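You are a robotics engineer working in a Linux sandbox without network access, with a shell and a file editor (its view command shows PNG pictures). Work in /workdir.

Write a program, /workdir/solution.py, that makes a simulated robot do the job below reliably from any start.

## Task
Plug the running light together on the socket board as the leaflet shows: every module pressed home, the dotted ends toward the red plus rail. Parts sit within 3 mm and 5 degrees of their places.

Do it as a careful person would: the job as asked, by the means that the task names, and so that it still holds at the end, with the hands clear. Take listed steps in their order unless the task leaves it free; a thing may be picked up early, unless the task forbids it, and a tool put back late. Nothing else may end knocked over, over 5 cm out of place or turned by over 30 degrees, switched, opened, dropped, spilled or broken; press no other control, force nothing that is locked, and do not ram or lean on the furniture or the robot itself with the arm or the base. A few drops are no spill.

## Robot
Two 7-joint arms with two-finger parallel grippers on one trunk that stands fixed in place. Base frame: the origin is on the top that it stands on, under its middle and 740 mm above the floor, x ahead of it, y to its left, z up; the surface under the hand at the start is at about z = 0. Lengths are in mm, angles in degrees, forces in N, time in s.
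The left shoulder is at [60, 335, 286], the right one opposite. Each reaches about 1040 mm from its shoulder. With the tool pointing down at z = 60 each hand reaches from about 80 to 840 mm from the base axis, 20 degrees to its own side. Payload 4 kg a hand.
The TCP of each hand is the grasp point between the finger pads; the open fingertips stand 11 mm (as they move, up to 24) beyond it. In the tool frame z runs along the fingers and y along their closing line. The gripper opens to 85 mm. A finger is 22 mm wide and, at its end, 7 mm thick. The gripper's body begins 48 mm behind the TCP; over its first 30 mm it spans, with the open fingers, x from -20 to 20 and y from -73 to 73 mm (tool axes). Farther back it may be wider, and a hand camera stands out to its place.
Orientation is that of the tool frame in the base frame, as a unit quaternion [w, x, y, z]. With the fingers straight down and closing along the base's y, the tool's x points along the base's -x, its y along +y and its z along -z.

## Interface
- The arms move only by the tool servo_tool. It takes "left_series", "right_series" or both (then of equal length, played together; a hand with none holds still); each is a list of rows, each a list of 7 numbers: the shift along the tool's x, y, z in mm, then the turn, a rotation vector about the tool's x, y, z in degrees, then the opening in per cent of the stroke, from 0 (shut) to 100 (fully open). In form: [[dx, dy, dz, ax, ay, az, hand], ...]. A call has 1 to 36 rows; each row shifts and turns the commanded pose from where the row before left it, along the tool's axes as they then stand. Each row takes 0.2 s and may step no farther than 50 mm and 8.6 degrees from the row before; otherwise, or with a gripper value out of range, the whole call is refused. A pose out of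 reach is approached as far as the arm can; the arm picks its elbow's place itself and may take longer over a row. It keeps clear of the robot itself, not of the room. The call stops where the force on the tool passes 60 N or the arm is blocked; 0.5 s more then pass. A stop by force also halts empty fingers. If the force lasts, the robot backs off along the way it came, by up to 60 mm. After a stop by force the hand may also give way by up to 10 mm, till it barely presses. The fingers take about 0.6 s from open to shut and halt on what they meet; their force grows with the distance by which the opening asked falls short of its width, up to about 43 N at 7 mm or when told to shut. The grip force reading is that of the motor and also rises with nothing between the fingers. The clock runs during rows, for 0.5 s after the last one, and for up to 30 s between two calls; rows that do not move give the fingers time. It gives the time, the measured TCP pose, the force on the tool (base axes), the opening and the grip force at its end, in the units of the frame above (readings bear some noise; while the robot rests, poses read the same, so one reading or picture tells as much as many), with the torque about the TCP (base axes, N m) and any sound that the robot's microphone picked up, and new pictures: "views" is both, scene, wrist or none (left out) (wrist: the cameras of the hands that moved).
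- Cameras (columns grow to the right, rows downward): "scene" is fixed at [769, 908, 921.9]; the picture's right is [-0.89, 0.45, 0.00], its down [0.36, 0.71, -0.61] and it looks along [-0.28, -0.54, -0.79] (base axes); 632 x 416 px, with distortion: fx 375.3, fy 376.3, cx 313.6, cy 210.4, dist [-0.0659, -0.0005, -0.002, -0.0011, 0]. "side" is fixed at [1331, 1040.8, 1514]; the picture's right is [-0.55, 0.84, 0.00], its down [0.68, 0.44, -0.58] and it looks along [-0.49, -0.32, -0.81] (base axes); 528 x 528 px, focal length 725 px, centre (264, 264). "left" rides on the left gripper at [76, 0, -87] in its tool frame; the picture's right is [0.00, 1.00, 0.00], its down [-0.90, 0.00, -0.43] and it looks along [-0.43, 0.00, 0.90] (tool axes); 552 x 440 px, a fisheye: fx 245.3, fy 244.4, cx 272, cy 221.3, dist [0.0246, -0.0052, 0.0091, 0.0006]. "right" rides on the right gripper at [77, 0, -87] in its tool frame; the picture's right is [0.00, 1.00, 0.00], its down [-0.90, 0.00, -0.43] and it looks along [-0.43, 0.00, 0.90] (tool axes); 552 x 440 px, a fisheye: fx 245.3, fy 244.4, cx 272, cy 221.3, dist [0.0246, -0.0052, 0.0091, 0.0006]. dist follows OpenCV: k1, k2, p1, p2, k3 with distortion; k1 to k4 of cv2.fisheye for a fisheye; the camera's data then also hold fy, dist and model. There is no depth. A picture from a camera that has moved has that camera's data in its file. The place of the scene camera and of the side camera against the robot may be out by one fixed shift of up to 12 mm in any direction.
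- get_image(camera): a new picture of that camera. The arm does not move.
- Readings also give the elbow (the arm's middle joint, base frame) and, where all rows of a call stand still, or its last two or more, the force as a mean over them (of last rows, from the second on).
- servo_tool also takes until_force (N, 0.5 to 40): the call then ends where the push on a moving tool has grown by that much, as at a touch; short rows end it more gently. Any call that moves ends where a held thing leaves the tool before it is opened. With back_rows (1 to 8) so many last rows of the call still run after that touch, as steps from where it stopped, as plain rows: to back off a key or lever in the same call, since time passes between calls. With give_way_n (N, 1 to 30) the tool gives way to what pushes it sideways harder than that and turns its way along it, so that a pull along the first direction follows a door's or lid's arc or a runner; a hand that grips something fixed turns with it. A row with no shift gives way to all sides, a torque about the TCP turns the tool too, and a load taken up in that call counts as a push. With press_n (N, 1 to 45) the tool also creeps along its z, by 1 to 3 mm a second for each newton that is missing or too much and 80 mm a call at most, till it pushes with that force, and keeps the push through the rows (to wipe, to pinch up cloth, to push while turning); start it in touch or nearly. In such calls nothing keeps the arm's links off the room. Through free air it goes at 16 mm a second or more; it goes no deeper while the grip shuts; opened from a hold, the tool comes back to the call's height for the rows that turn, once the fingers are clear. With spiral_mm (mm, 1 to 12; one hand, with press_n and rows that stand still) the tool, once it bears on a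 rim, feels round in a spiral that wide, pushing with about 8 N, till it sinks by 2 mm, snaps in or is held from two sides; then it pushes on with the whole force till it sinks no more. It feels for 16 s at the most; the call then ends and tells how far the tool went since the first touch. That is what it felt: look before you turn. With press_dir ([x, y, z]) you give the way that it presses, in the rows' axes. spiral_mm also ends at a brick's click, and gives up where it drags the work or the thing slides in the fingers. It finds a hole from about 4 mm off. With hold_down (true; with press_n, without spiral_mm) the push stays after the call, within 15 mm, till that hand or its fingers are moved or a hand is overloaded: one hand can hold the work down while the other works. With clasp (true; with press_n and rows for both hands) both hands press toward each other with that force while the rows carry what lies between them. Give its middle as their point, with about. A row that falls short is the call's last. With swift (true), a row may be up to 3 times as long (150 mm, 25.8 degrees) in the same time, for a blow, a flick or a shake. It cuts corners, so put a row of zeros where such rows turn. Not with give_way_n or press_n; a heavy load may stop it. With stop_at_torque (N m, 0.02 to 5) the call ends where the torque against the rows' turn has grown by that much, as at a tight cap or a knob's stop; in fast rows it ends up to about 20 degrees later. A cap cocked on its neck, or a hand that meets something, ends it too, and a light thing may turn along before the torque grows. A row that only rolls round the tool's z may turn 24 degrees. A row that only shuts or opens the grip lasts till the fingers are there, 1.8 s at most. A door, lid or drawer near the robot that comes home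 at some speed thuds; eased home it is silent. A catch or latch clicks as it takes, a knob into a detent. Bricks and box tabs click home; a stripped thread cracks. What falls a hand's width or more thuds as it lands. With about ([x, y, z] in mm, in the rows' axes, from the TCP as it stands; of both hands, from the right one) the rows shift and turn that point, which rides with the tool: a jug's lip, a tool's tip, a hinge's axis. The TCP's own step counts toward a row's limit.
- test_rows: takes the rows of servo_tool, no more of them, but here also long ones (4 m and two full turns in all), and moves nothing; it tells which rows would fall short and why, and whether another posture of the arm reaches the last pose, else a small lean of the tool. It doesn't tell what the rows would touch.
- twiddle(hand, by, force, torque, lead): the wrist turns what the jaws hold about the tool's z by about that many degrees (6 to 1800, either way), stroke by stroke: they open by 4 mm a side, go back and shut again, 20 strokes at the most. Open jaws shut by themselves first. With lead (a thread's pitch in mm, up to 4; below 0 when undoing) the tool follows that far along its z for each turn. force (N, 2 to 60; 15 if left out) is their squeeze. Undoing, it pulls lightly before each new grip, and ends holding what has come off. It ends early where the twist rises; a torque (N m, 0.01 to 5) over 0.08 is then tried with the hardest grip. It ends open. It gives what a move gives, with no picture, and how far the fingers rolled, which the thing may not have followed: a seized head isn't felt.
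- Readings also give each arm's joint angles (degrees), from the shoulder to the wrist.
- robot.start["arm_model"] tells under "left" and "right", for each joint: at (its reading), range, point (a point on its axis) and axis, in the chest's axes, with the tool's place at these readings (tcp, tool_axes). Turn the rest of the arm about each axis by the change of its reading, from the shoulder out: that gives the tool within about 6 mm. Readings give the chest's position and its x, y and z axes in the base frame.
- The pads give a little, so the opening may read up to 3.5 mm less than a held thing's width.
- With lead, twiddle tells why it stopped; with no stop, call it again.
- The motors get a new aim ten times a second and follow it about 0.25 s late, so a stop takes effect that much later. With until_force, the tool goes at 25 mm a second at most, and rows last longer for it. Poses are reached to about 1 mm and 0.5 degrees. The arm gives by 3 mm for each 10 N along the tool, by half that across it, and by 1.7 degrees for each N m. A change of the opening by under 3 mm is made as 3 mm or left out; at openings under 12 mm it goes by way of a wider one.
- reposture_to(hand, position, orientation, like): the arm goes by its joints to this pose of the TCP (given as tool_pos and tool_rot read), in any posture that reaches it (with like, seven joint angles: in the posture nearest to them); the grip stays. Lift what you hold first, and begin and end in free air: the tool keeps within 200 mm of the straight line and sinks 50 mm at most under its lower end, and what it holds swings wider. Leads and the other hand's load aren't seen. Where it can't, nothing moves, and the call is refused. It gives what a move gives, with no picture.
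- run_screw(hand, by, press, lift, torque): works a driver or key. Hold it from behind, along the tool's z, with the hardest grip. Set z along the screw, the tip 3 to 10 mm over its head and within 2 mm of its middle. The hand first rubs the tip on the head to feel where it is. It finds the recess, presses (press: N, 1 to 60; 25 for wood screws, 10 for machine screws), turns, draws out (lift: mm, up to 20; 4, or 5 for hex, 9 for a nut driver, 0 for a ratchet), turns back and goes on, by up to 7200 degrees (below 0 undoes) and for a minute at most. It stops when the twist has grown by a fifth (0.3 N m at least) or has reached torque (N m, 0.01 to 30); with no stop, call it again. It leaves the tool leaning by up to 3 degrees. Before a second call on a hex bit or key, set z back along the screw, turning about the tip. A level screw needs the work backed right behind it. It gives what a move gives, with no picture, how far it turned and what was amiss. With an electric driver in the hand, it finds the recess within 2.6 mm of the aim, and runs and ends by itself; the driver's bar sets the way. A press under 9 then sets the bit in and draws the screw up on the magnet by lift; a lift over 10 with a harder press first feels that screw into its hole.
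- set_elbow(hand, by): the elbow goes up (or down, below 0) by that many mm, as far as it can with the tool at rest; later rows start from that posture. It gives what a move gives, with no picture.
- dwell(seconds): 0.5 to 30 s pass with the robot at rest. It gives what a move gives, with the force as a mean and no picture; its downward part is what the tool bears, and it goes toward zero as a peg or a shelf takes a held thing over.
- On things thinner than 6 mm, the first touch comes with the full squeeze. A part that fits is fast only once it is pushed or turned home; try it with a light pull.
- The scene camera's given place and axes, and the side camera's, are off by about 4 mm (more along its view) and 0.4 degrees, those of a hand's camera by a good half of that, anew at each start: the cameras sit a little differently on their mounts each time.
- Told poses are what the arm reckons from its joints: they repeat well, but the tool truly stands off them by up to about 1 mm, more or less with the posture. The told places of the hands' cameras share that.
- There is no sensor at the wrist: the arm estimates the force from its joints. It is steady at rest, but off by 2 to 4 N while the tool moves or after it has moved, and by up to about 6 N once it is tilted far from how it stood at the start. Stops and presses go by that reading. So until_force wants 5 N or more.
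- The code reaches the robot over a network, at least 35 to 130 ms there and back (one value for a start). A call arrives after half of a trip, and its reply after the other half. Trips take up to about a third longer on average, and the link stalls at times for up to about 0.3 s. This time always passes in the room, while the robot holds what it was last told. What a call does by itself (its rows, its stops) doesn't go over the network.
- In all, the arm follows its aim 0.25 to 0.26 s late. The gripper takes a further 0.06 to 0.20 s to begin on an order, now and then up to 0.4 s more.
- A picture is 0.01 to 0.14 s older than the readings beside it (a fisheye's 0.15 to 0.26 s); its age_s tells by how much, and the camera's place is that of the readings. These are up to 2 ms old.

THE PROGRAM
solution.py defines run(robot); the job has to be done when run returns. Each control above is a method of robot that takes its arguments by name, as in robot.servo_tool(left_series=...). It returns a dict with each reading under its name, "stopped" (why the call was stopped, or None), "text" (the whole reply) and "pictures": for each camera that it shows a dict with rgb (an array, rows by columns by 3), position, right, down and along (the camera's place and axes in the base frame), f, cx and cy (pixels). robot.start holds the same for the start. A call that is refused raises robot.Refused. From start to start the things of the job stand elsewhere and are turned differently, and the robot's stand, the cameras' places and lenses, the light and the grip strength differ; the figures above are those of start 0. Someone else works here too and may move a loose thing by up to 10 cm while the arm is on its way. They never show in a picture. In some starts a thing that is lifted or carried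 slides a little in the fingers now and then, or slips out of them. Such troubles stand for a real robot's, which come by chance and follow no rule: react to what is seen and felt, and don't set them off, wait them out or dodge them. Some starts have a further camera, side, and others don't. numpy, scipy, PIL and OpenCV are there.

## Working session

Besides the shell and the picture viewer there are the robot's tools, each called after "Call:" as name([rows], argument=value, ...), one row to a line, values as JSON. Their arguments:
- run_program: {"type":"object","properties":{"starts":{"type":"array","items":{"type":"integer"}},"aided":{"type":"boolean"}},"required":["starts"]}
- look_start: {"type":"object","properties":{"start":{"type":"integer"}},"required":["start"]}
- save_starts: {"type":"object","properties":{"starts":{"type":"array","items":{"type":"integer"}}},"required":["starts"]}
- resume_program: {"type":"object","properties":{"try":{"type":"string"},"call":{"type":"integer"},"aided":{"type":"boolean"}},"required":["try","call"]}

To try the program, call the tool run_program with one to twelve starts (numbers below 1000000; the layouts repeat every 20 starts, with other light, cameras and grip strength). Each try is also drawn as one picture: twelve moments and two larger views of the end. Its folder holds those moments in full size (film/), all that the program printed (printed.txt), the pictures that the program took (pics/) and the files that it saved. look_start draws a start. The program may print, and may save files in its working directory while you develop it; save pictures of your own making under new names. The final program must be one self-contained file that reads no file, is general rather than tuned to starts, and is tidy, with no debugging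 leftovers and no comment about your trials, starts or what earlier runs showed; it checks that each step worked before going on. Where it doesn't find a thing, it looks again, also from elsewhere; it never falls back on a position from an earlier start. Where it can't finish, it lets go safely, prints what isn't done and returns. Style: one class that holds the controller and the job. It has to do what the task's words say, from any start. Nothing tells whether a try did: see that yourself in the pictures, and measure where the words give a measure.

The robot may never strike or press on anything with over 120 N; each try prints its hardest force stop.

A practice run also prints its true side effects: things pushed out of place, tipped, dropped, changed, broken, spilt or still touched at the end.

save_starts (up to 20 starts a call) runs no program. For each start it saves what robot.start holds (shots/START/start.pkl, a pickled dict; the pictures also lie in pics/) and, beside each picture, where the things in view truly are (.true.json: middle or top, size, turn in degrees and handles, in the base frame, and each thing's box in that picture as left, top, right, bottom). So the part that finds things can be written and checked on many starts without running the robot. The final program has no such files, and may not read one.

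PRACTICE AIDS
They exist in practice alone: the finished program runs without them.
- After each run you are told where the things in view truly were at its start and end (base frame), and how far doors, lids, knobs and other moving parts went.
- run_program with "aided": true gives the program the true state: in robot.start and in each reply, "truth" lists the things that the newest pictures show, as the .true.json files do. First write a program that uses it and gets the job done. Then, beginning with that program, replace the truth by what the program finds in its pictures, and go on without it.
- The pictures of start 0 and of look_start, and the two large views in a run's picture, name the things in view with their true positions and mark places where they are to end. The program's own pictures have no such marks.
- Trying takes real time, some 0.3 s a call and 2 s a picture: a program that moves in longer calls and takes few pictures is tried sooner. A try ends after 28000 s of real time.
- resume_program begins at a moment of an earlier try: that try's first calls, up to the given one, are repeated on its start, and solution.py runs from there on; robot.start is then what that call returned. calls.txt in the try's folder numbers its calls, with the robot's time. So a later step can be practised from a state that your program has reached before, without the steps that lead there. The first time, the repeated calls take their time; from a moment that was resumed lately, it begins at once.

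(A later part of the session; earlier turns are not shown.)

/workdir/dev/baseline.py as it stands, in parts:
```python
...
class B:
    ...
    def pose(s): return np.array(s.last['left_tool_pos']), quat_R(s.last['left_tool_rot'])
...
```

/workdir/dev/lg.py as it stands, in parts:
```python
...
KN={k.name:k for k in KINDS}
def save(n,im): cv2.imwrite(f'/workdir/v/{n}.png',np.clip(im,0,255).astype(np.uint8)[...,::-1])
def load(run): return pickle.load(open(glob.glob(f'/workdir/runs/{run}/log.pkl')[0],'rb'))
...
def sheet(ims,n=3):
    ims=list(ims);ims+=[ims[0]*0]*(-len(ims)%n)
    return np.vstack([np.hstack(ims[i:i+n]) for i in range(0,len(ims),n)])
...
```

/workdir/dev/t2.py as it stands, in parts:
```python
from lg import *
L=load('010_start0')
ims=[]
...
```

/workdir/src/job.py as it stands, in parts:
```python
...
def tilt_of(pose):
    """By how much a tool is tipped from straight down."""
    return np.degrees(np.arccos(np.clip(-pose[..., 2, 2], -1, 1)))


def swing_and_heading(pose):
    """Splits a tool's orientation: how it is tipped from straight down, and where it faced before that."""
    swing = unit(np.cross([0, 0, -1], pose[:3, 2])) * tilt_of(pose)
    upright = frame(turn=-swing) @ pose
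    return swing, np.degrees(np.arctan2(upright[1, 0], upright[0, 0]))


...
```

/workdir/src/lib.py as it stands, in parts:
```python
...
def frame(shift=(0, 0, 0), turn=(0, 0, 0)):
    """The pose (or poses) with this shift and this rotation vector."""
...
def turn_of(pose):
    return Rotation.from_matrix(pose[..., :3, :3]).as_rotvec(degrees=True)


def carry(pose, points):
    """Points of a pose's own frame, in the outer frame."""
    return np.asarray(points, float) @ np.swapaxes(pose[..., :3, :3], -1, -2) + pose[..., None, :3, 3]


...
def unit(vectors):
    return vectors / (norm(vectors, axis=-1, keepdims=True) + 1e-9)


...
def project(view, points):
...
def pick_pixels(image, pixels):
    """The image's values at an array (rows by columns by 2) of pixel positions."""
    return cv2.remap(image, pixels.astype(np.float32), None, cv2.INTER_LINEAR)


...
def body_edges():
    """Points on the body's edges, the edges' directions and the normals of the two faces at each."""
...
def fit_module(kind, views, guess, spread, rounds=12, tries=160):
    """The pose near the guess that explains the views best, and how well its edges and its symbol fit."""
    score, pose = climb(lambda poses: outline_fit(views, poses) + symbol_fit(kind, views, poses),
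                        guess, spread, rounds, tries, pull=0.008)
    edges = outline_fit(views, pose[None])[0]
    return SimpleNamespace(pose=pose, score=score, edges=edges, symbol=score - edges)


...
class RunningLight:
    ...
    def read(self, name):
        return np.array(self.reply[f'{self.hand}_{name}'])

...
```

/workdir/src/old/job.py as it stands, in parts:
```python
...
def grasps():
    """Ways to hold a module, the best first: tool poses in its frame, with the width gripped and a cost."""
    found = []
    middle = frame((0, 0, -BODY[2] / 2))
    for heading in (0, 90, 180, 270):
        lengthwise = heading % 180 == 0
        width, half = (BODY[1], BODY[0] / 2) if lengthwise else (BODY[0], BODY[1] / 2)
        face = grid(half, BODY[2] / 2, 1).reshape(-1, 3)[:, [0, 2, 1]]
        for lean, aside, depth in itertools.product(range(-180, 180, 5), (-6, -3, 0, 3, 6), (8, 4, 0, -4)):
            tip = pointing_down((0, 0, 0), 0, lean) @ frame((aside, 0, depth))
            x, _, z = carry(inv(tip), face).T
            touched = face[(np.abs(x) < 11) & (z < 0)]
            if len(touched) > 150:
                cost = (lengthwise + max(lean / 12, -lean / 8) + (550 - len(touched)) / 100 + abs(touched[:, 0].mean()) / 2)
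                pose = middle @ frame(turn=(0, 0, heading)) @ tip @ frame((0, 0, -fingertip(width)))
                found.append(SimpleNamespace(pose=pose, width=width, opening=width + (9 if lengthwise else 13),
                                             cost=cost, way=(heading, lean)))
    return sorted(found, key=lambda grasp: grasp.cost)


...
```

View /workdir/v/a.png

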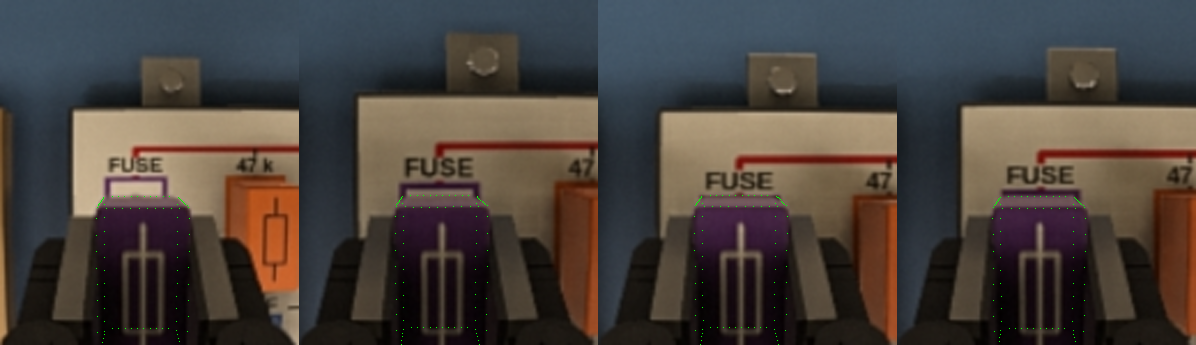

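```bash
cd /workdir/dev; cat f6.py; cat > t3.py <<'E'
from lg import *
import lib
old=lib.outline_fit
def new(views, poses):
    points, *directions = body_edges()
    points = carry(poses, points)
    along, first, second = (direction @ poses[:, :3, :3].swapaxes(1, 2) for direction in directions)
    total = weight = 0
    for view in views:
        sight = unit(view.pose[:3, 3] - points)
        facing = [np.sum(normal * sight, -1) for normal in (first, second)]
        front, back = np.maximum(*facing), np.minimum(*facing)
        shown = (front > 0) * np.where(back > 0, np.minimum(0.5, 5*back), np.clip(10*front,0,1)*0+1) * np.hypot(*facing)
        pixels = project(view, points)
        tangent = unit(project(view, points + along) - pixels)
        slope = pick_pixels(view.edges, pixels)
        across = norm(slope[..., :3] * tangent[..., 1:] - slope[..., 3:] * tangent[..., :1], axis=-1)
        total += np.sum(shown * across, 1)
        weight += np.sum(shown * (0.3 + 0.7 * pick_pixels(view.seen, pixels)), 1)
    return total / weight
R={'old':[], 'new':[]}
for run in ('010_start0','010_start3'):
  L=load(run)
  for i,d in enumerate(L['views']):
    if not d['held']: continue
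    v=view(d);k=KN[d['held'][0]];hp=d['held'][1];guess=d['tool']@hp
    closing=np.abs(hp[1,:3])
    for name,f in (('old',old),('new',new)):
        lib.outline_fit=f
        near,far=(fit_module(k,[v],guess,np.r_[(1-closing)*shift+0.7*closing,turn*closing+0.3]) for shift,turn in (((1.5,1.5,5),0.7),(6,10)))
        R[name].append([i,far.score-near.score,near.edges,near.symbol,norm(turn_of(inv(guess)@far.pose)),norm(turn_of(inv(guess)@near.pose)),*(inv(guess)@near.pose)[:3,3]])
for n,a in R.items():
    a=np.array(a);print(n,len(a))
    for q in (0,5,50,95,100): print('   ',q,np.percentile(a[:,1:],q,axis=0))
    print(a[np.argsort(-a[:,1])[:6]])
E
python3 t3.py
```

```text
from lg import *
import time, multiprocessing as mp
def work(a):
    run,k=a; L=load(run); c=L['cases'][k]; views=[]; t=time.time()
    for i in c['views']:
        v = view(L['views'][i]); v.tool = L['views'][i]['tool']; views.append(v)
    job = RunningLight(SimpleNamespace(start={})); job.racks = L['racks']; kind=KN[c['kind']]
    job.modules = [SimpleNamespace(kind=KN[n], pose=p) for n, p in c['modules']]
    job.leaflet=find_leaflet(views,job.relief(surroundings=False),L['white']) or job.leaflet
    relief=job.relief()
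    known=[carry(m.pose,b) for m in job.modules for b in module_blocks(m.kind)[::2]]
    score,pose=find_stray(kind,views,c['at'],relief,known,L['white'])
    if pose is None: print(run,k,'none'); return np.zeros((160,480,3),np.uint8)
    near=[close_up(v,middle_of(pose),relief) for v in views]
    near.sort(key=lambda v:-v.seen.mean())
    top=max(near,key=lambda v:unit(carry(inv(pose),v.pose[None,:3,3])[0])[2]*(v.seen.mean()>.4))
    row=np.hstack([draw_module(v,pose) for v in (near[0],near[1],top)]).copy()
    cv2.putText(row, f'{run[9:]}/{k} {kind.name} {score:.2f}', (2, 12), 0, 0.45, (255, 255, 0), 1)
    return row
if __name__=='__main__':
    cv2.setNumThreads(1)
    jobs = [(f'009_start{s}', k) for s in (0,3,5,7,8,11) for k in range(len(load(f'009_start{s}')['cases']))]
    save('a',sheet(mp.Pool(2).map(work,jobs,1),4))
old 95
    0 [-0.    0.47  0.81  0.03  0.01 -1.21 -1.96 -2.58]
    5 [-0.    0.5   0.83  0.06  0.05 -0.7  -0.92 -1.51]
    50 [ 0.    0.62  0.96  0.77  0.31 -0.02  0.01 -0.13]
    95 [0.06 0.7  0.98 6.7  1.4  0.69 0.91 0.71]
    100 [0.22 0.75 0.99 9.76 2.42 1.95 1.77 1.61]
[[173.     0.22   0.47   0.97   4.51   0.22   0.1   -0.41  -0.15]
 [ 97.     0.12   0.54   0.95   9.76   0.29   1.95  -0.78   0.7 ]
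 [ 98.     0.11   0.59   0.95   8.57   0.17  -0.14  -0.12   0.1 ]
 [ 68.     0.07   0.59   0.83   3.87   0.18   0.01   0.23   0.05]
 [ 24.     0.06   0.7    0.91   9.69   1.15   0.4    0.04   1.61]
 [126.     0.06   0.51   0.96   8.82   0.39  -0.02   0.07  -0.27]]
new 95
    0 [-0.01  0.49  0.81  0.03  0.02 -0.99 -2.15 -2.59]
    5 [-0.    0.53  0.83  0.08  0.07 -0.69 -1.06 -1.7 ]
    50 [ 0.    0.64  0.95  0.94  0.4  -0.02 -0.01 -0.23]
    95 [0.05 0.71 0.98 3.82 1.58 0.68 0.96 0.82]
    100 [0.11 0.77 0.99 8.96 2.48 2.   1.7  2.94]
[[173.     0.11   0.54   0.97   4.21   0.08   0.08  -0.19   0.45]
 [ 97.     0.1    0.61   0.94   6.87   0.25   2.    -0.77   0.54]
 [ 70.     0.07   0.58   0.99   2.83   0.36   0.55  -0.67   0.52]
 [ 68.     0.06   0.59   0.84   3.77   0.47   0.02  -0.04  -0.58]
 [114.     0.05   0.59   0.93   3.01   0.11  -0.14   0.53   1.47]
 [ 64.     0.05   0.57   0.98   2.6    0.37   0.29  -0.41   0.97]]
```

```bash
cd /workdir; ls runs/005_start1 runs/009_start0; grep -h held runs/005_*/notes.txt | head -3; python3 - <<'E'
import glob,re,numpy as np
for f in sorted(glob.glob('/workdir/runs/00[5-9]_*/notes.txt')):
    for l in open(f):
        if ' held ' in l or l.startswith('held'):
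            n=[float(x) for x in re.findall(r'-?\d+\.\d*(?:e-?\d+)?',l.split('held')[1])]
            if len(n)>=6 and (np.linalg.norm(n[:3])>3.2 or np.linalg.norm(n[3:6])>3): print(f.split('/')[-2],l.strip()[:150])
E
```

```text
runs/005_start1:
calls.txt
film
film.png
log.pkl
pics
printed.txt
solution.py

runs/009_start0:
calls.txt
film
film.png
log.pkl
notes.txt
pics
printed.txt
solution.py
008_start1 264 v46 held [-0.17  1.8  17.52] [ 0.23 -0.01  0.43] 0.41 0.26 -0.03
008_start1 273 v48 held [ -0.34 -12.98   3.33] [20.46  0.09 -0.02] 0.50 0.32 0.19
008_start1 279 v49 held [ 0.41 -0.71  4.64] [-0.29  0.03 -0.16] 0.48 0.29 0.04
008_start1 302 v55 held [-0.4  -1.96  3.82] [-0.15 -0.03  0.  ] 0.42 0.30 -0.00
008_start1 308 v57 held [ 0.15  1.49 -2.96] [-0.01 -0.07  0.11] 0.41 0.33 0.00
008_start1 403 v69 held [ 0.42  1.25 -4.63] [ 0.26 -0.14 -0.17] 0.41 0.33 -0.07
008_start1 528 v91 held [-0.21  4.81  5.46] [-12.41   0.14  -0.11] 0.54 0.94 0.13
008_start1 533 v92 held [-0.19 14.98  3.27] [-10.8    0.2   -0.03] 0.64 0.94 0.39
008_start1 545 v94 held [ 0.32 -7.32 10.25] [ 0.51  0.19 -0.05] 0.63 0.96 0.02
008_start1 646 v107 held [ 0.22 -0.82 -4.14] [-0.25  0.05 -0.11] 0.50 0.94 0.07
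008_start4 342 v57 held [0.39 1.73 4.24] [-1.07 -0.3  -0.15] 0.32 0.39 0.01
008_start4 347 v58 held [-0.02 -2.16 -3.46] [0.17 0.02 0.07] 0.50 0.00 0.01grep: runs/005_*/notes.txt: No such file or directory
```

```bash
cd /workdir; head -12 runs/005_start1/printed.txt | cut -c1-200; grep -hi "slid\|slip\|left the tool" runs/005_*/printed.txt runs/00[6-8]*/printed.txt | head; python3 - <<'E'
import glob,re,numpy as np
for f in sorted(glob.glob('/workdir/runs/00[5-7]_*/printed.txt')):
    for l in open(f):
        if 'held' in l:
            n=[float(x) for x in re.findall(r'-?\d+\.\d*(?:e-?\d+)?',l.split('held')[1])]
            if len(n)>=6 and (np.linalg.norm(n[:3])>3.2 or np.linalg.norm(n[3:6])>3): print(f.split('/')[-2],l.strip()[:150])
E
```

```text
wide t 2.4 [ -0.59   0.05 230.4 ] F [-0.7, 0.6, 0.5] o 85.2 0.0 None {}
cal1 t 5.9 [ -0.01 -20.03 135.3 ] F [-2.0, 0.7, 0.0] o 85.2 0.1 None {}
cal2 t 9.5 [  0.01 -50.44 136.  ] F [-1.4, 0.1, 0.0] o 85.2 0.1 None {}
cal0 t 15.4 [  0.19  10.02 134.1 ] F [-0.5, 0.3, 0.8] o 85.2 0.2 None {}
rack-247_10 t 18.1 [-236.69    8.2   139.6 ] F [-2.2, 0.9, 1.6] o 85.2 0.1 None {}
rack-247_70 t 19.5 [-236.13   13.01  140.8 ] F [-2.4, 1.2, 0.5] o 85.2 0.1 None {}
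rack247_10 t 23.8 [246.75   8.38 140.  ] F [-0.2, 1.1, 0.0] o 85.2 0.0 None {}
rack247_70 t 25.3 [247.08  69.83 139.7 ] F [-0.3, -0.1, 0.1] o 85.2 0.1 None {}
above0 t 27.1 [201.87 -25.37  95.5 ] F [-1.6, 1.9, 0.1] o 32.4 0.1 None {}
go t 28.6 [201.87 -25.51  51.8 ] F [-1.5, 0.5, -0.4] o 32.4 0.0 None {}
grip0 t 29.7 [201.94 -25.58  51.6 ] F [-1.6, 0.6, -0.5] o 18.7 27.0 None {}
over0 t 33.9 [-90.63  53.53  79.3 ] F [-1.6, -0.2, -0.8] o 18.7 27.1 None {}
over8 t 161.2 [-282.83  -73.92   73.1 ] F [0.3, 0.0, 0.8] o 0.0 21.5 stopped in row 2 (left hand): the held thing left the tool; the commanded pose is now the measured one {'stopped in row 2 (left hand)': 'the held thing left the tool; the commanded pose is now the measured one'}
over8 t 164.4 [-284.45  -73.43   74.7 ] F [0.4, -0.1, 3.9] o 0.0 35.2 stopped in row 2 (left hand): the held thing left the tool; the commanded pose is now the measured one {'stops so far': 1, 'stopped in row 2 (left hand)': 'the held thing left the tool; the commanded pose is now the measured one'}
over8 t 161.7 [-283.82  -73.92   74.  ] F [0.2, -0.6, 1.1] o 0.0 19.5 stopped in row 2 (left hand): the held thing left the tool; the commanded pose is now the measured one {'stopped in row 2 (left hand)': 'the held thing left the tool; the commanded pose is now the measured one'}
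over8 t 168.1 [-283.74  -77.81   73.8 ] F [-1.5, 1.1, 2.4] o 0.0 24.0 stopped in row 1 (left hand): the held thing left the tool; the commanded pose is now the measured one {'stopped in row 1 (left hand)': 'the held thing left the tool; the commanded pose is now the measured one'}
over8 t 162.0 [-283.39  -74.63   73.8 ] F [-1.4, -1.3, 3.2] o 0.0 26.3 stopped in row 1 (left hand): the held thing left the tool; the commanded pose is now the measured one {'stopped in row 1 (left hand)': 'the held thing left the tool; the commanded pose is now the measured one'}
over8 t 168.2 [-283.25  -74.35   73.9 ] F [-0.2, 0.0, 0.5] o 0.0 22.8 stopped in row 2 (left hand): the held thing left the tool; the commanded pose is now the measured one {'stopped in row 2 (left hand)': 'the held thing left the tool; the commanded pose is now the measured one'}
over8 t 167.1 [-284.94  -77.46   74.9 ] F [-0.1, -2.3, 2.1] o 0.0 31.3 stopped in row 2 (left hand): the held thing left the tool; the commanded pose is now the measured one {'stopped in row 2 (left hand)': 'the held thing left the tool; the commanded pose is now the measured one'}
over17 t 314.8 [189.   -26.93 122.  ] F [0.9, -2.0, 1.7] o 0.0 31.0 stopped in row 9 (left hand): the held thing left the tool; the commanded pose is now the measured one {'stopped in row 9 (left hand)': 'the held thing left the tool; the commanded pose is now the measured one'}
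over8 t 166.3 [-283.67  -73.64   74.  ] F [1.4, -1.4, -1.4] o 0.0 23.2 stopped in row 2 (left hand): the held thing left the tool; the commanded pose is now the measured one {'stopped in row 2 (left hand)': 'the held thing left the tool; the commanded pose is now the measured one'}
over8 t 162.2 [-283.53  -73.92   73.3 ] F [-0.6, 0.0, 4.3] o 0.0 28.2 stopped in row 1 (left hand): the held thing left the tool; the commanded pose is now the measured one {'stops so far': 1, 'stopped in row 1 (left hand)': 'the held thing left the tool; the commanded pose is now the measured one'}
```

```bash
cd /workdir; grep -c "left the tool" runs/00[2-8]*/printed.txt | tr '\n' ' '; echo; grep -B6 -A3 "left the tool" runs/005_start1/printed.txt | cut -c1-170; grep -A3 -E "^(above8|grip8)" runs/005_start13/printed.txt | cut -c1-150; sed -n 12,22p runs/005_start13/printed.txt | cut -c1-170
```

```text
runs/002_start0/printed.txt:0 runs/003_start0/printed.txt:0 runs/004_start0/printed.txt:0 runs/005_start1/printed.txt:1 runs/005_start10/printed.txt:1 runs/005_start11/printed.txt:0 runs/005_start13/printed.txt:1 runs/005_start2/printed.txt:1 runs/005_start3/printed.txt:1 runs/005_start4/printed.txt:1 runs/005_start5/printed.txt:0 runs/005_start6/printed.txt:2 runs/005_start7/printed.txt:1 runs/005_start8/printed.txt:1 runs/005_start9/printed.txt:1 runs/006_start0/printed.txt:0 runs/007_start1/printed.txt:0 runs/008_start1/printed.txt:1 runs/008_start4/printed.txt:0 
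feel t 147.1 [-109.98   12.93   58.9 ] F [0.5, 0.8, 0.1] o 0.0 21.2 stopped in row 25 (left hand): the force on the tool changed by as much as was asked; the commanded po
press t 148.9 [-111.68   12.37   47.2 ] F [-2.4, 1.4, 15.8] o 0.0 21.4 None {}
open t 150.7 [-121.37   11.87   49.7 ] F [13.5, 11.0, -2.1] o 28.8 0.0 None {}
above8 t 155.1 [-268.19  -64.79  119.2 ] F [-1.3, 0.4, -0.3] o 31.9 0.0 None {}
go t 158.5 [-283.67  -73.5    72.2 ] F [-1.1, 0.4, 3.0] o 31.9 0.6 None {}
grip8 t 159.8 [-283.32  -73.85   73.  ] F [0.2, 0.6, 4.1] o 0.0 17.1 None {}
over8 t 161.2 [-282.83  -73.92   73.1 ] F [0.3, 0.0, 0.8] o 0.0 21.5 stopped in row 2 (left hand): the held thing left the tool; the commanded pose is now the measured on
LOST 8
open t 164.1 [-283.04  -73.85   73.  ] F [0.0, 0.6, -0.6] o 31.9 0.0 None {}
above9 t 169.1 [-279.29  -68.12   99.1 ] F [-0.9, 0.8, 1.0] o 31.9 0.2 None {}
above8 t 155.5 [-268.41  -63.87  120.3 ] F [-0.1, -1.1, 1.6] o 31.9 0.0 None {}
go t 159.0 [-283.6   -73.99   73.4 ] F [-0.9, -2.3, 5.7] o 31.9 0.1 None {}
grip8 t 160.4 [-283.82  -72.51   74.1 ] F [0.1, 0.0, 4.6] o 0.0 14.3 None {}
over8 t 161.7 [-283.82  -73.92   74.  ] F [0.2, -0.6, 1.1] o 0.0 19.5 stopped in row 2 (left hand): the held thing left the tool; the commanded pose i
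LOST 8
open t 164.6 [-283.82  -73.92   73.9 ] F [-0.1, -0.2, -0.2] o 31.9 0.0 None {}
over0 t 34.0 [-90.35  53.39  80.8 ] F [-0.8, -0.9, 1.3] o 19.1 23.8 None {}
feel t 35.8 [-89.78  54.52  62.2 ] F [-1.0, -1.2, 5.7] o 19.1 24.1 None {}
press t 37.6 [-89.99  54.59  55.1 ] F [-7.9, -1.1, 25.2] o 18.8 23.5 None {'heard': 'snap'}
open t 39.4 [-89.78  54.38  54.6 ] F [0.2, 1.2, 0.9] o 31.9 0.1 None {}
above1 t 43.3 [246.89  25.21  95.9 ] F [-0.2, 0.0, 1.7] o 31.9 0.2 None {}
go t 44.7 [247.67  24.86  52.1 ] F [0.4, 0.4, 1.5] o 31.9 0.0 None {}
grip1 t 45.8 [247.24  26.13  52.4 ] F [0.1, 0.4, 1.8] o 18.8 23.8 None {}
over1 t 49.6 [-0.61 53.65 79.  ] F [-0.9, -0.6, 1.1] o 18.8 24.0 None {}
feel t 51.2 [ 0.16 54.71 62.5 ] F [0.5, -1.8, 6.6] o 18.8 23.7 None {}
press t 53.1 [-0.05 55.06 55.6 ] F [0.0, -0.9, 2.3] o 18.8 23.7 stopped in row 6 (left hand): the force on the tool changed by as much as was asked; the commanded pose no
open t 54.3 [-0.05 55.06 55.5 ] F [0.3, -0.9, 1.6] o 31.9 0.0 None {}
```

```bash
cd /workdir/dev; cat > t4.py <<'E'
from lg import *
import lib, multiprocessing as mp
src=open('t3.py').read()
exec(src[src.index('old='):src.index("R={")])
def work(a):
    run,i=a
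    d=LS[run]['views'][i]
    v=view(d);k=KN[d['held'][0]];hp=d['held'][1];guess=d['tool']@hp
    closing=np.abs(hp[1,:3]); out=[]
    lib.outline_fit=old
    ref=fit_module(k,[v],guess,np.r_[(1-closing)*1.5+0.7*closing,0.3*np.ones(3)]).pose
    pins=[[0,0,-45]]
    rng=np.random.default_rng(i)
    for th in (0,4,8,14):
        g=d['tool']@frame((rng.normal()*1,0,-rng.uniform(0,8)),(0,th*rng.choice([-1,1]),0))@inv(d['tool'])@ref
        for f in (old,new):
            lib.outline_fit=f
            near,far=(fit_module(k,[v],g,np.r_[(1-closing)*shift+0.7*closing,turn*closing+0.3]) for shift,turn in (((1.5,1.5,5),0.7),(6,10)))
            out.append([far.score-near.score]+[norm((carry(x.pose,pins)-carry(ref,pins))[0,:2]) for x in (near,far)])
    return [closing[0]>.5, np.reshape(out,(4,2,3))]
LS={r:load(r) for r in ('010_start0','010_start3')}
jobs=[(r,i) for r in LS for i,d in enumerate(LS[r]['views']) if d['held'] and not (r[-1]=='0' and 173<=i<=178)]
cv2.setNumThreads(1)
res=mp.Pool(2).map(work,jobs)
pickle.dump(res,open('t4.pkl','wb'))
for lw in (True,False):
  A=np.array([r[1] for r in res if r[0]==lw]); print('lengthwise' if lw else 'crosswise',len(A))
  for t,th in enumerate((0,4,8,14)):
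    for f,n in enumerate(('old','new')):
        a=A[:,t,f]
        print(th,n,'gain',np.percentile(a[:,0],(10,50,90)),*[f'| {thr}: '+str(np.percentile(np.where(a[:,0]>thr,a[:,2],a[:,1]),(50,90,100))) for thr in (0.04,0.08,0.12)])
E
time python3 t4.py
```

```text
lengthwise 66
0 old gain [-0.    0.    0.02] | 0.04: [0.16 0.66 5.38] | 0.08: [0.15 0.57 2.13] | 0.12: [0.15 0.57 2.13]
0 new gain [-0.    0.    0.03] | 0.04: [0.16 0.74 2.74] | 0.08: [0.16 0.53 2.49] | 0.12: [0.16 0.53 2.49]
4 old gain [0.   0.03 0.09] | 0.04: [0.65 2.8  5.49] | 0.08: [1.1  2.86 4.32] | 0.12: [1.23 2.95 4.32]
4 new gain [0.   0.03 0.1 ] | 0.04: [0.69 2.88 4.44] | 0.08: [1.05 2.92 4.44] | 0.12: [1.11 3.11 4.44]
8 old gain [0.05 0.19 0.35] | 0.04: [0.27 3.18 7.75] | 0.08: [0.33 5.58 7.75] | 0.12: [0.57 6.24 7.75]
8 new gain [0.05 0.21 0.34] | 0.04: [0.31 2.66 6.11] | 0.08: [0.43 5.66 6.49] | 0.12: [0.5  6.17 7.27]
14 old gain [0.15 0.39 0.57] | 0.04: [ 0.31  2.48 11.1 ] | 0.08: [ 0.34  2.58 11.78] | 0.12: [ 0.34  4.52 11.78]
14 new gain [0.14 0.39 0.6 ] | 0.04: [ 0.31  2.57 11.6 ] | 0.08: [ 0.33  2.72 11.6 ] | 0.12: [ 0.34  3.13 11.6 ]
crosswise 23
0 old gain [0.   0.   0.05] | 0.04: [0.32 6.9  7.5 ] | 0.08: [0.15 1.41 6.88] | 0.12: [0.14 0.73 1.55]
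0 new gain [-0.    0.    0.01] | 0.04: [0.26 0.89 5.25] | 0.08: [0.26 0.89 5.25] | 0.12: [0.24 0.79 1.67]
4 old gain [0.02 0.05 0.14] | 0.04: [0.71 6.8  7.47] | 0.08: [0.97 6.37 7.47] | 0.12: [0.98 4.98 6.66]
4 new gain [0.01 0.04 0.17] | 0.04: [0.28 5.04 6.87] | 0.08: [0.75 4.81 5.68] | 0.12: [0.9  4.81 5.68]
8 old gain [0.01 0.16 0.25] | 0.04: [0.16 6.79 8.02] | 0.08: [0.16 6.79 8.02] | 0.12: [0.48 7.51 9.73]
8 new gain [0.04 0.16 0.27] | 0.04: [0.24 4.22 6.78] | 0.08: [0.24 5.17 6.78] | 0.12: [0.43 5.78 7.3 ]
14 old gain [0.11 0.2  0.27] | 0.04: [ 0.63  8.78 20.5 ] | 0.08: [ 0.63  8.78 20.5 ] | 0.12: [ 0.63 10.12 20.5 ]
14 new gain [0.1  0.17 0.27] | 0.04: [ 0.29  4.56 25.07] | 0.08: [ 0.35 10.35 25.07] | 0.12: [ 0.35 10.35 25.07]
real	5m43.347s
user	11m19.950s
sys	0m2.052s
```

```bash
cd /workdir; ls -t v | head -60 | tr '\n' ' '; ls start0/pics; cat runs/010_start3/notes.txt | head -8 | cut -c1-200
```

```text
a.png b.png c.png scene18.png scene9.png scene0.png 000_left.json
000_left.png
000_right.json
000_right.png
000_scene.json
000_scene.png
000_side.json
000_side.png
30 v4 elbow [-25.8  33.2 -19.1  90.5  12.3  58.3  48. ] 4.94 None
71 v11 board [561.29 413.38  25.09] [  -0.     -0.   -134.95] [-0.4   1.53 -0.3 ] [-0.23 -0.04 -0.19] 19
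71 v11 plan plug ((90, 0), np.float64(32.0), array([90., 54., 30.]), np.float64(0.0), np.float64(0.0))
82 v12 sighted orange resistor [ 0.45 -0.44  0.92] 0.74 0.95
88 v12 pick orange resistor (90, 0) 32.00 False [0.32 0.06 0.38]
89 v12 grip 19.2 [-0.2  0.7  1.2]
94 v13 held [-0.65 -1.05  0.5 ] [ 1.09 -0.13 -0.02] 0.67 0.94 0.01
101 v14 held [ 0.05 -0.2  -0.41] [ 0.28 -0.09  0.03] 0.66 0.94 0.00
```

```bash
cd /workdir/dev; cat > t5.py <<'E'
from lg import *
L=load('010_start3')
best=[]
for i in (0,1,2,3,4,5):
    best.append(L['views'][i]['rgb'])
save('a',sheet(best,3))
E
python3 t5.py
```

```text
(no output)
```

View /workdir/v/a.png

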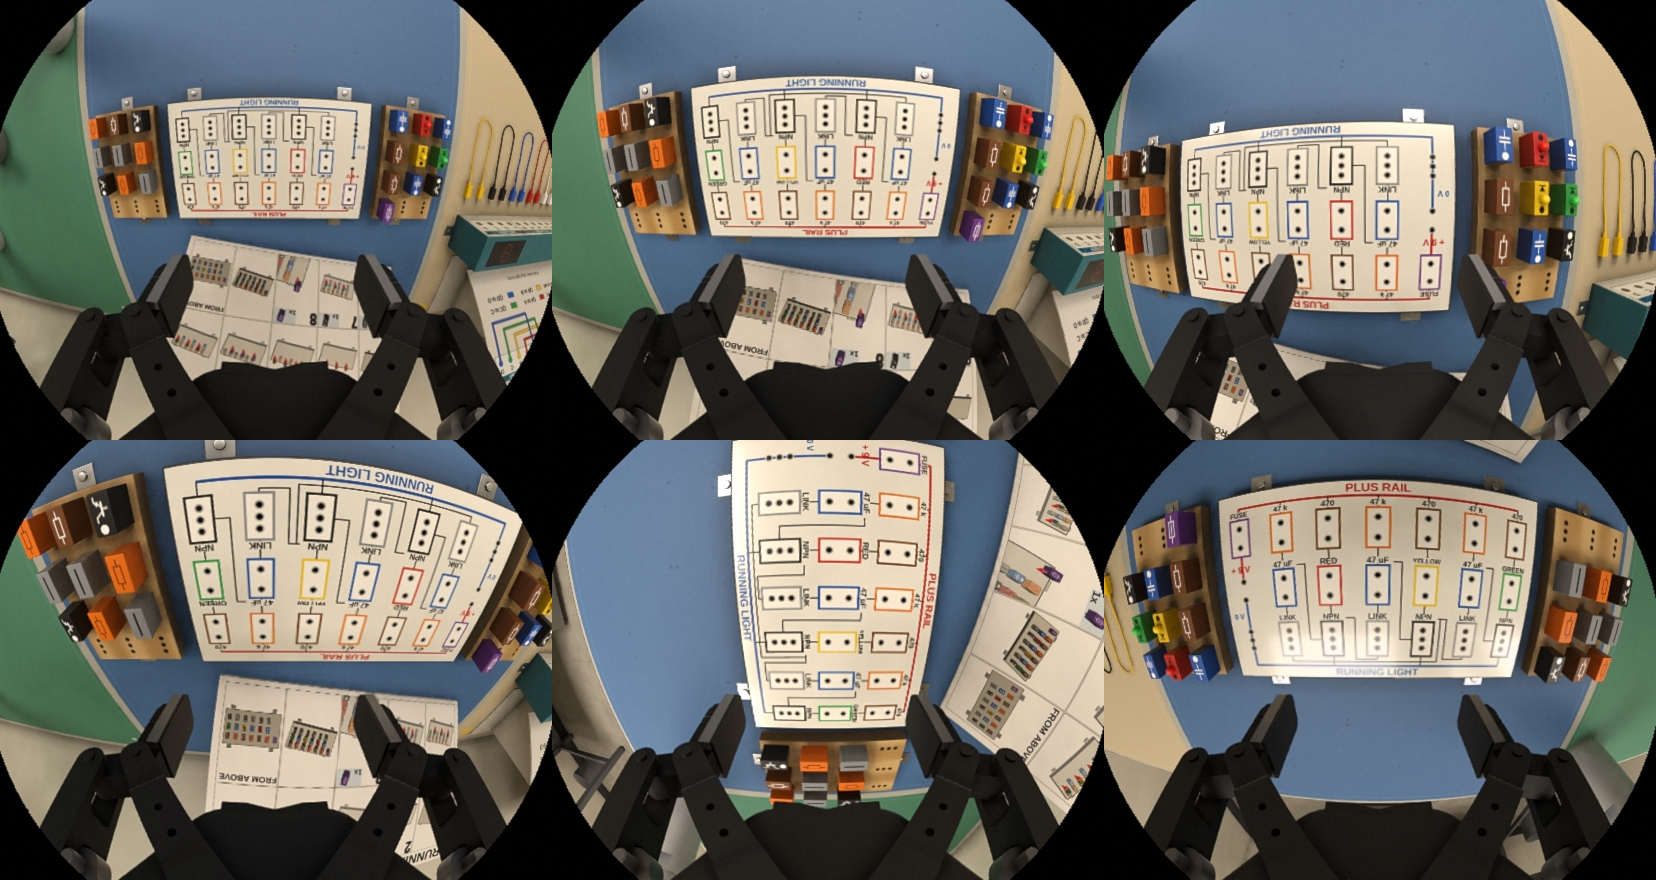

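```bash
cd /workdir/dev; cat > t6.py <<'E'
from lg import *
for r in ('010_start0','010_start3'):
    L=load(r); last=None
    print(r)
    for i,d in enumerate(L['views']):
        j=d['joints']; bad=abs(j[4])>80 or j[5]<0
        if bad!=last or i<7: print(i,bad,np.round(j).astype(int),np.round(d['tool'][:3,3]).astype(int),round(float(tilt_of(d['tool']))),round(float(swing_and_heading(d['tool'])[1])))
        last=bad
E
python3 t6.py; grep -c elbow ../runs/010_*/notes.txt; python3 -c "
import pickle;s=pickle.load(open('/workdir/shots/0/start.pkl','rb'));print(s['arm_model']['left']['range'])"
```

```text
010_start0
0 False [   0   30   18   66   -9   86 -119] [573 417 315] 0 135
1 False [   2   33   17   79  -10   69 -119] [  0  21 190] 0 -90
2 False [   3   56   22   50   -2   87 -124] [-80  20 130] 20 -90
3 False [-13  24   2 112 -30  38 -97] [ 80   9 131] 20 -90
4 False [-13  31  -7  92   4  57 -39] [ 30 -10 140] 0 180
5 False [-25  33 -17  90  11  58  49] [  0 -40 140] 0 90
6 False [ -14   65   24   24  -23   83 -112] [-250   45  143] 9 -90
18 True [  47   41   15  125   86   44 -161] [109  54  99] 55 180
20 False [-34  38 -59 121  45  48 172] [202 -26  80] 0 -90
42 True [ 33  41 -14 125 -96 -65  16] [153  54 101] 55 180
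171 False [-23  69   9  31 -33  74  78] [-247   72   83] 25 90
010_start3
0 False [  -3   28   13   68   -6   84 -120] [565 420 315] 0 135
1 False [   0   33   13   80   -7   69 -121] [  0  19 190] 0 -90
2 False [   2   55   19   51    1   87 -125] [-80  21 130] 20 -90
3 False [ -16   24   -2  112  -27   37 -100] [ 79  10 131] 20 -90
4 False [-18  31 -13  93   7  57 -43] [ 30 -11 140] 0 -180
5 False [-26  33 -19  90  12  58  48] [  0 -40 140] 0 90
6 False [ -13   64   23   26  -21   82 -112] [-249   46  144] 10 -90
48 True [ 33  42 -14 125 -96 -65  16] [153  54 101] 55 -180
../runs/010_start0/notes.txt:88
../runs/010_start3/notes.txt:63
[[-175.0, 175.0], [-126.0, 126.0], [-175.0, 175.0], [2.0, 145.0], [-175.0, 175.0], [-117.0, 117.0], [-175.0, 175.0]]
```

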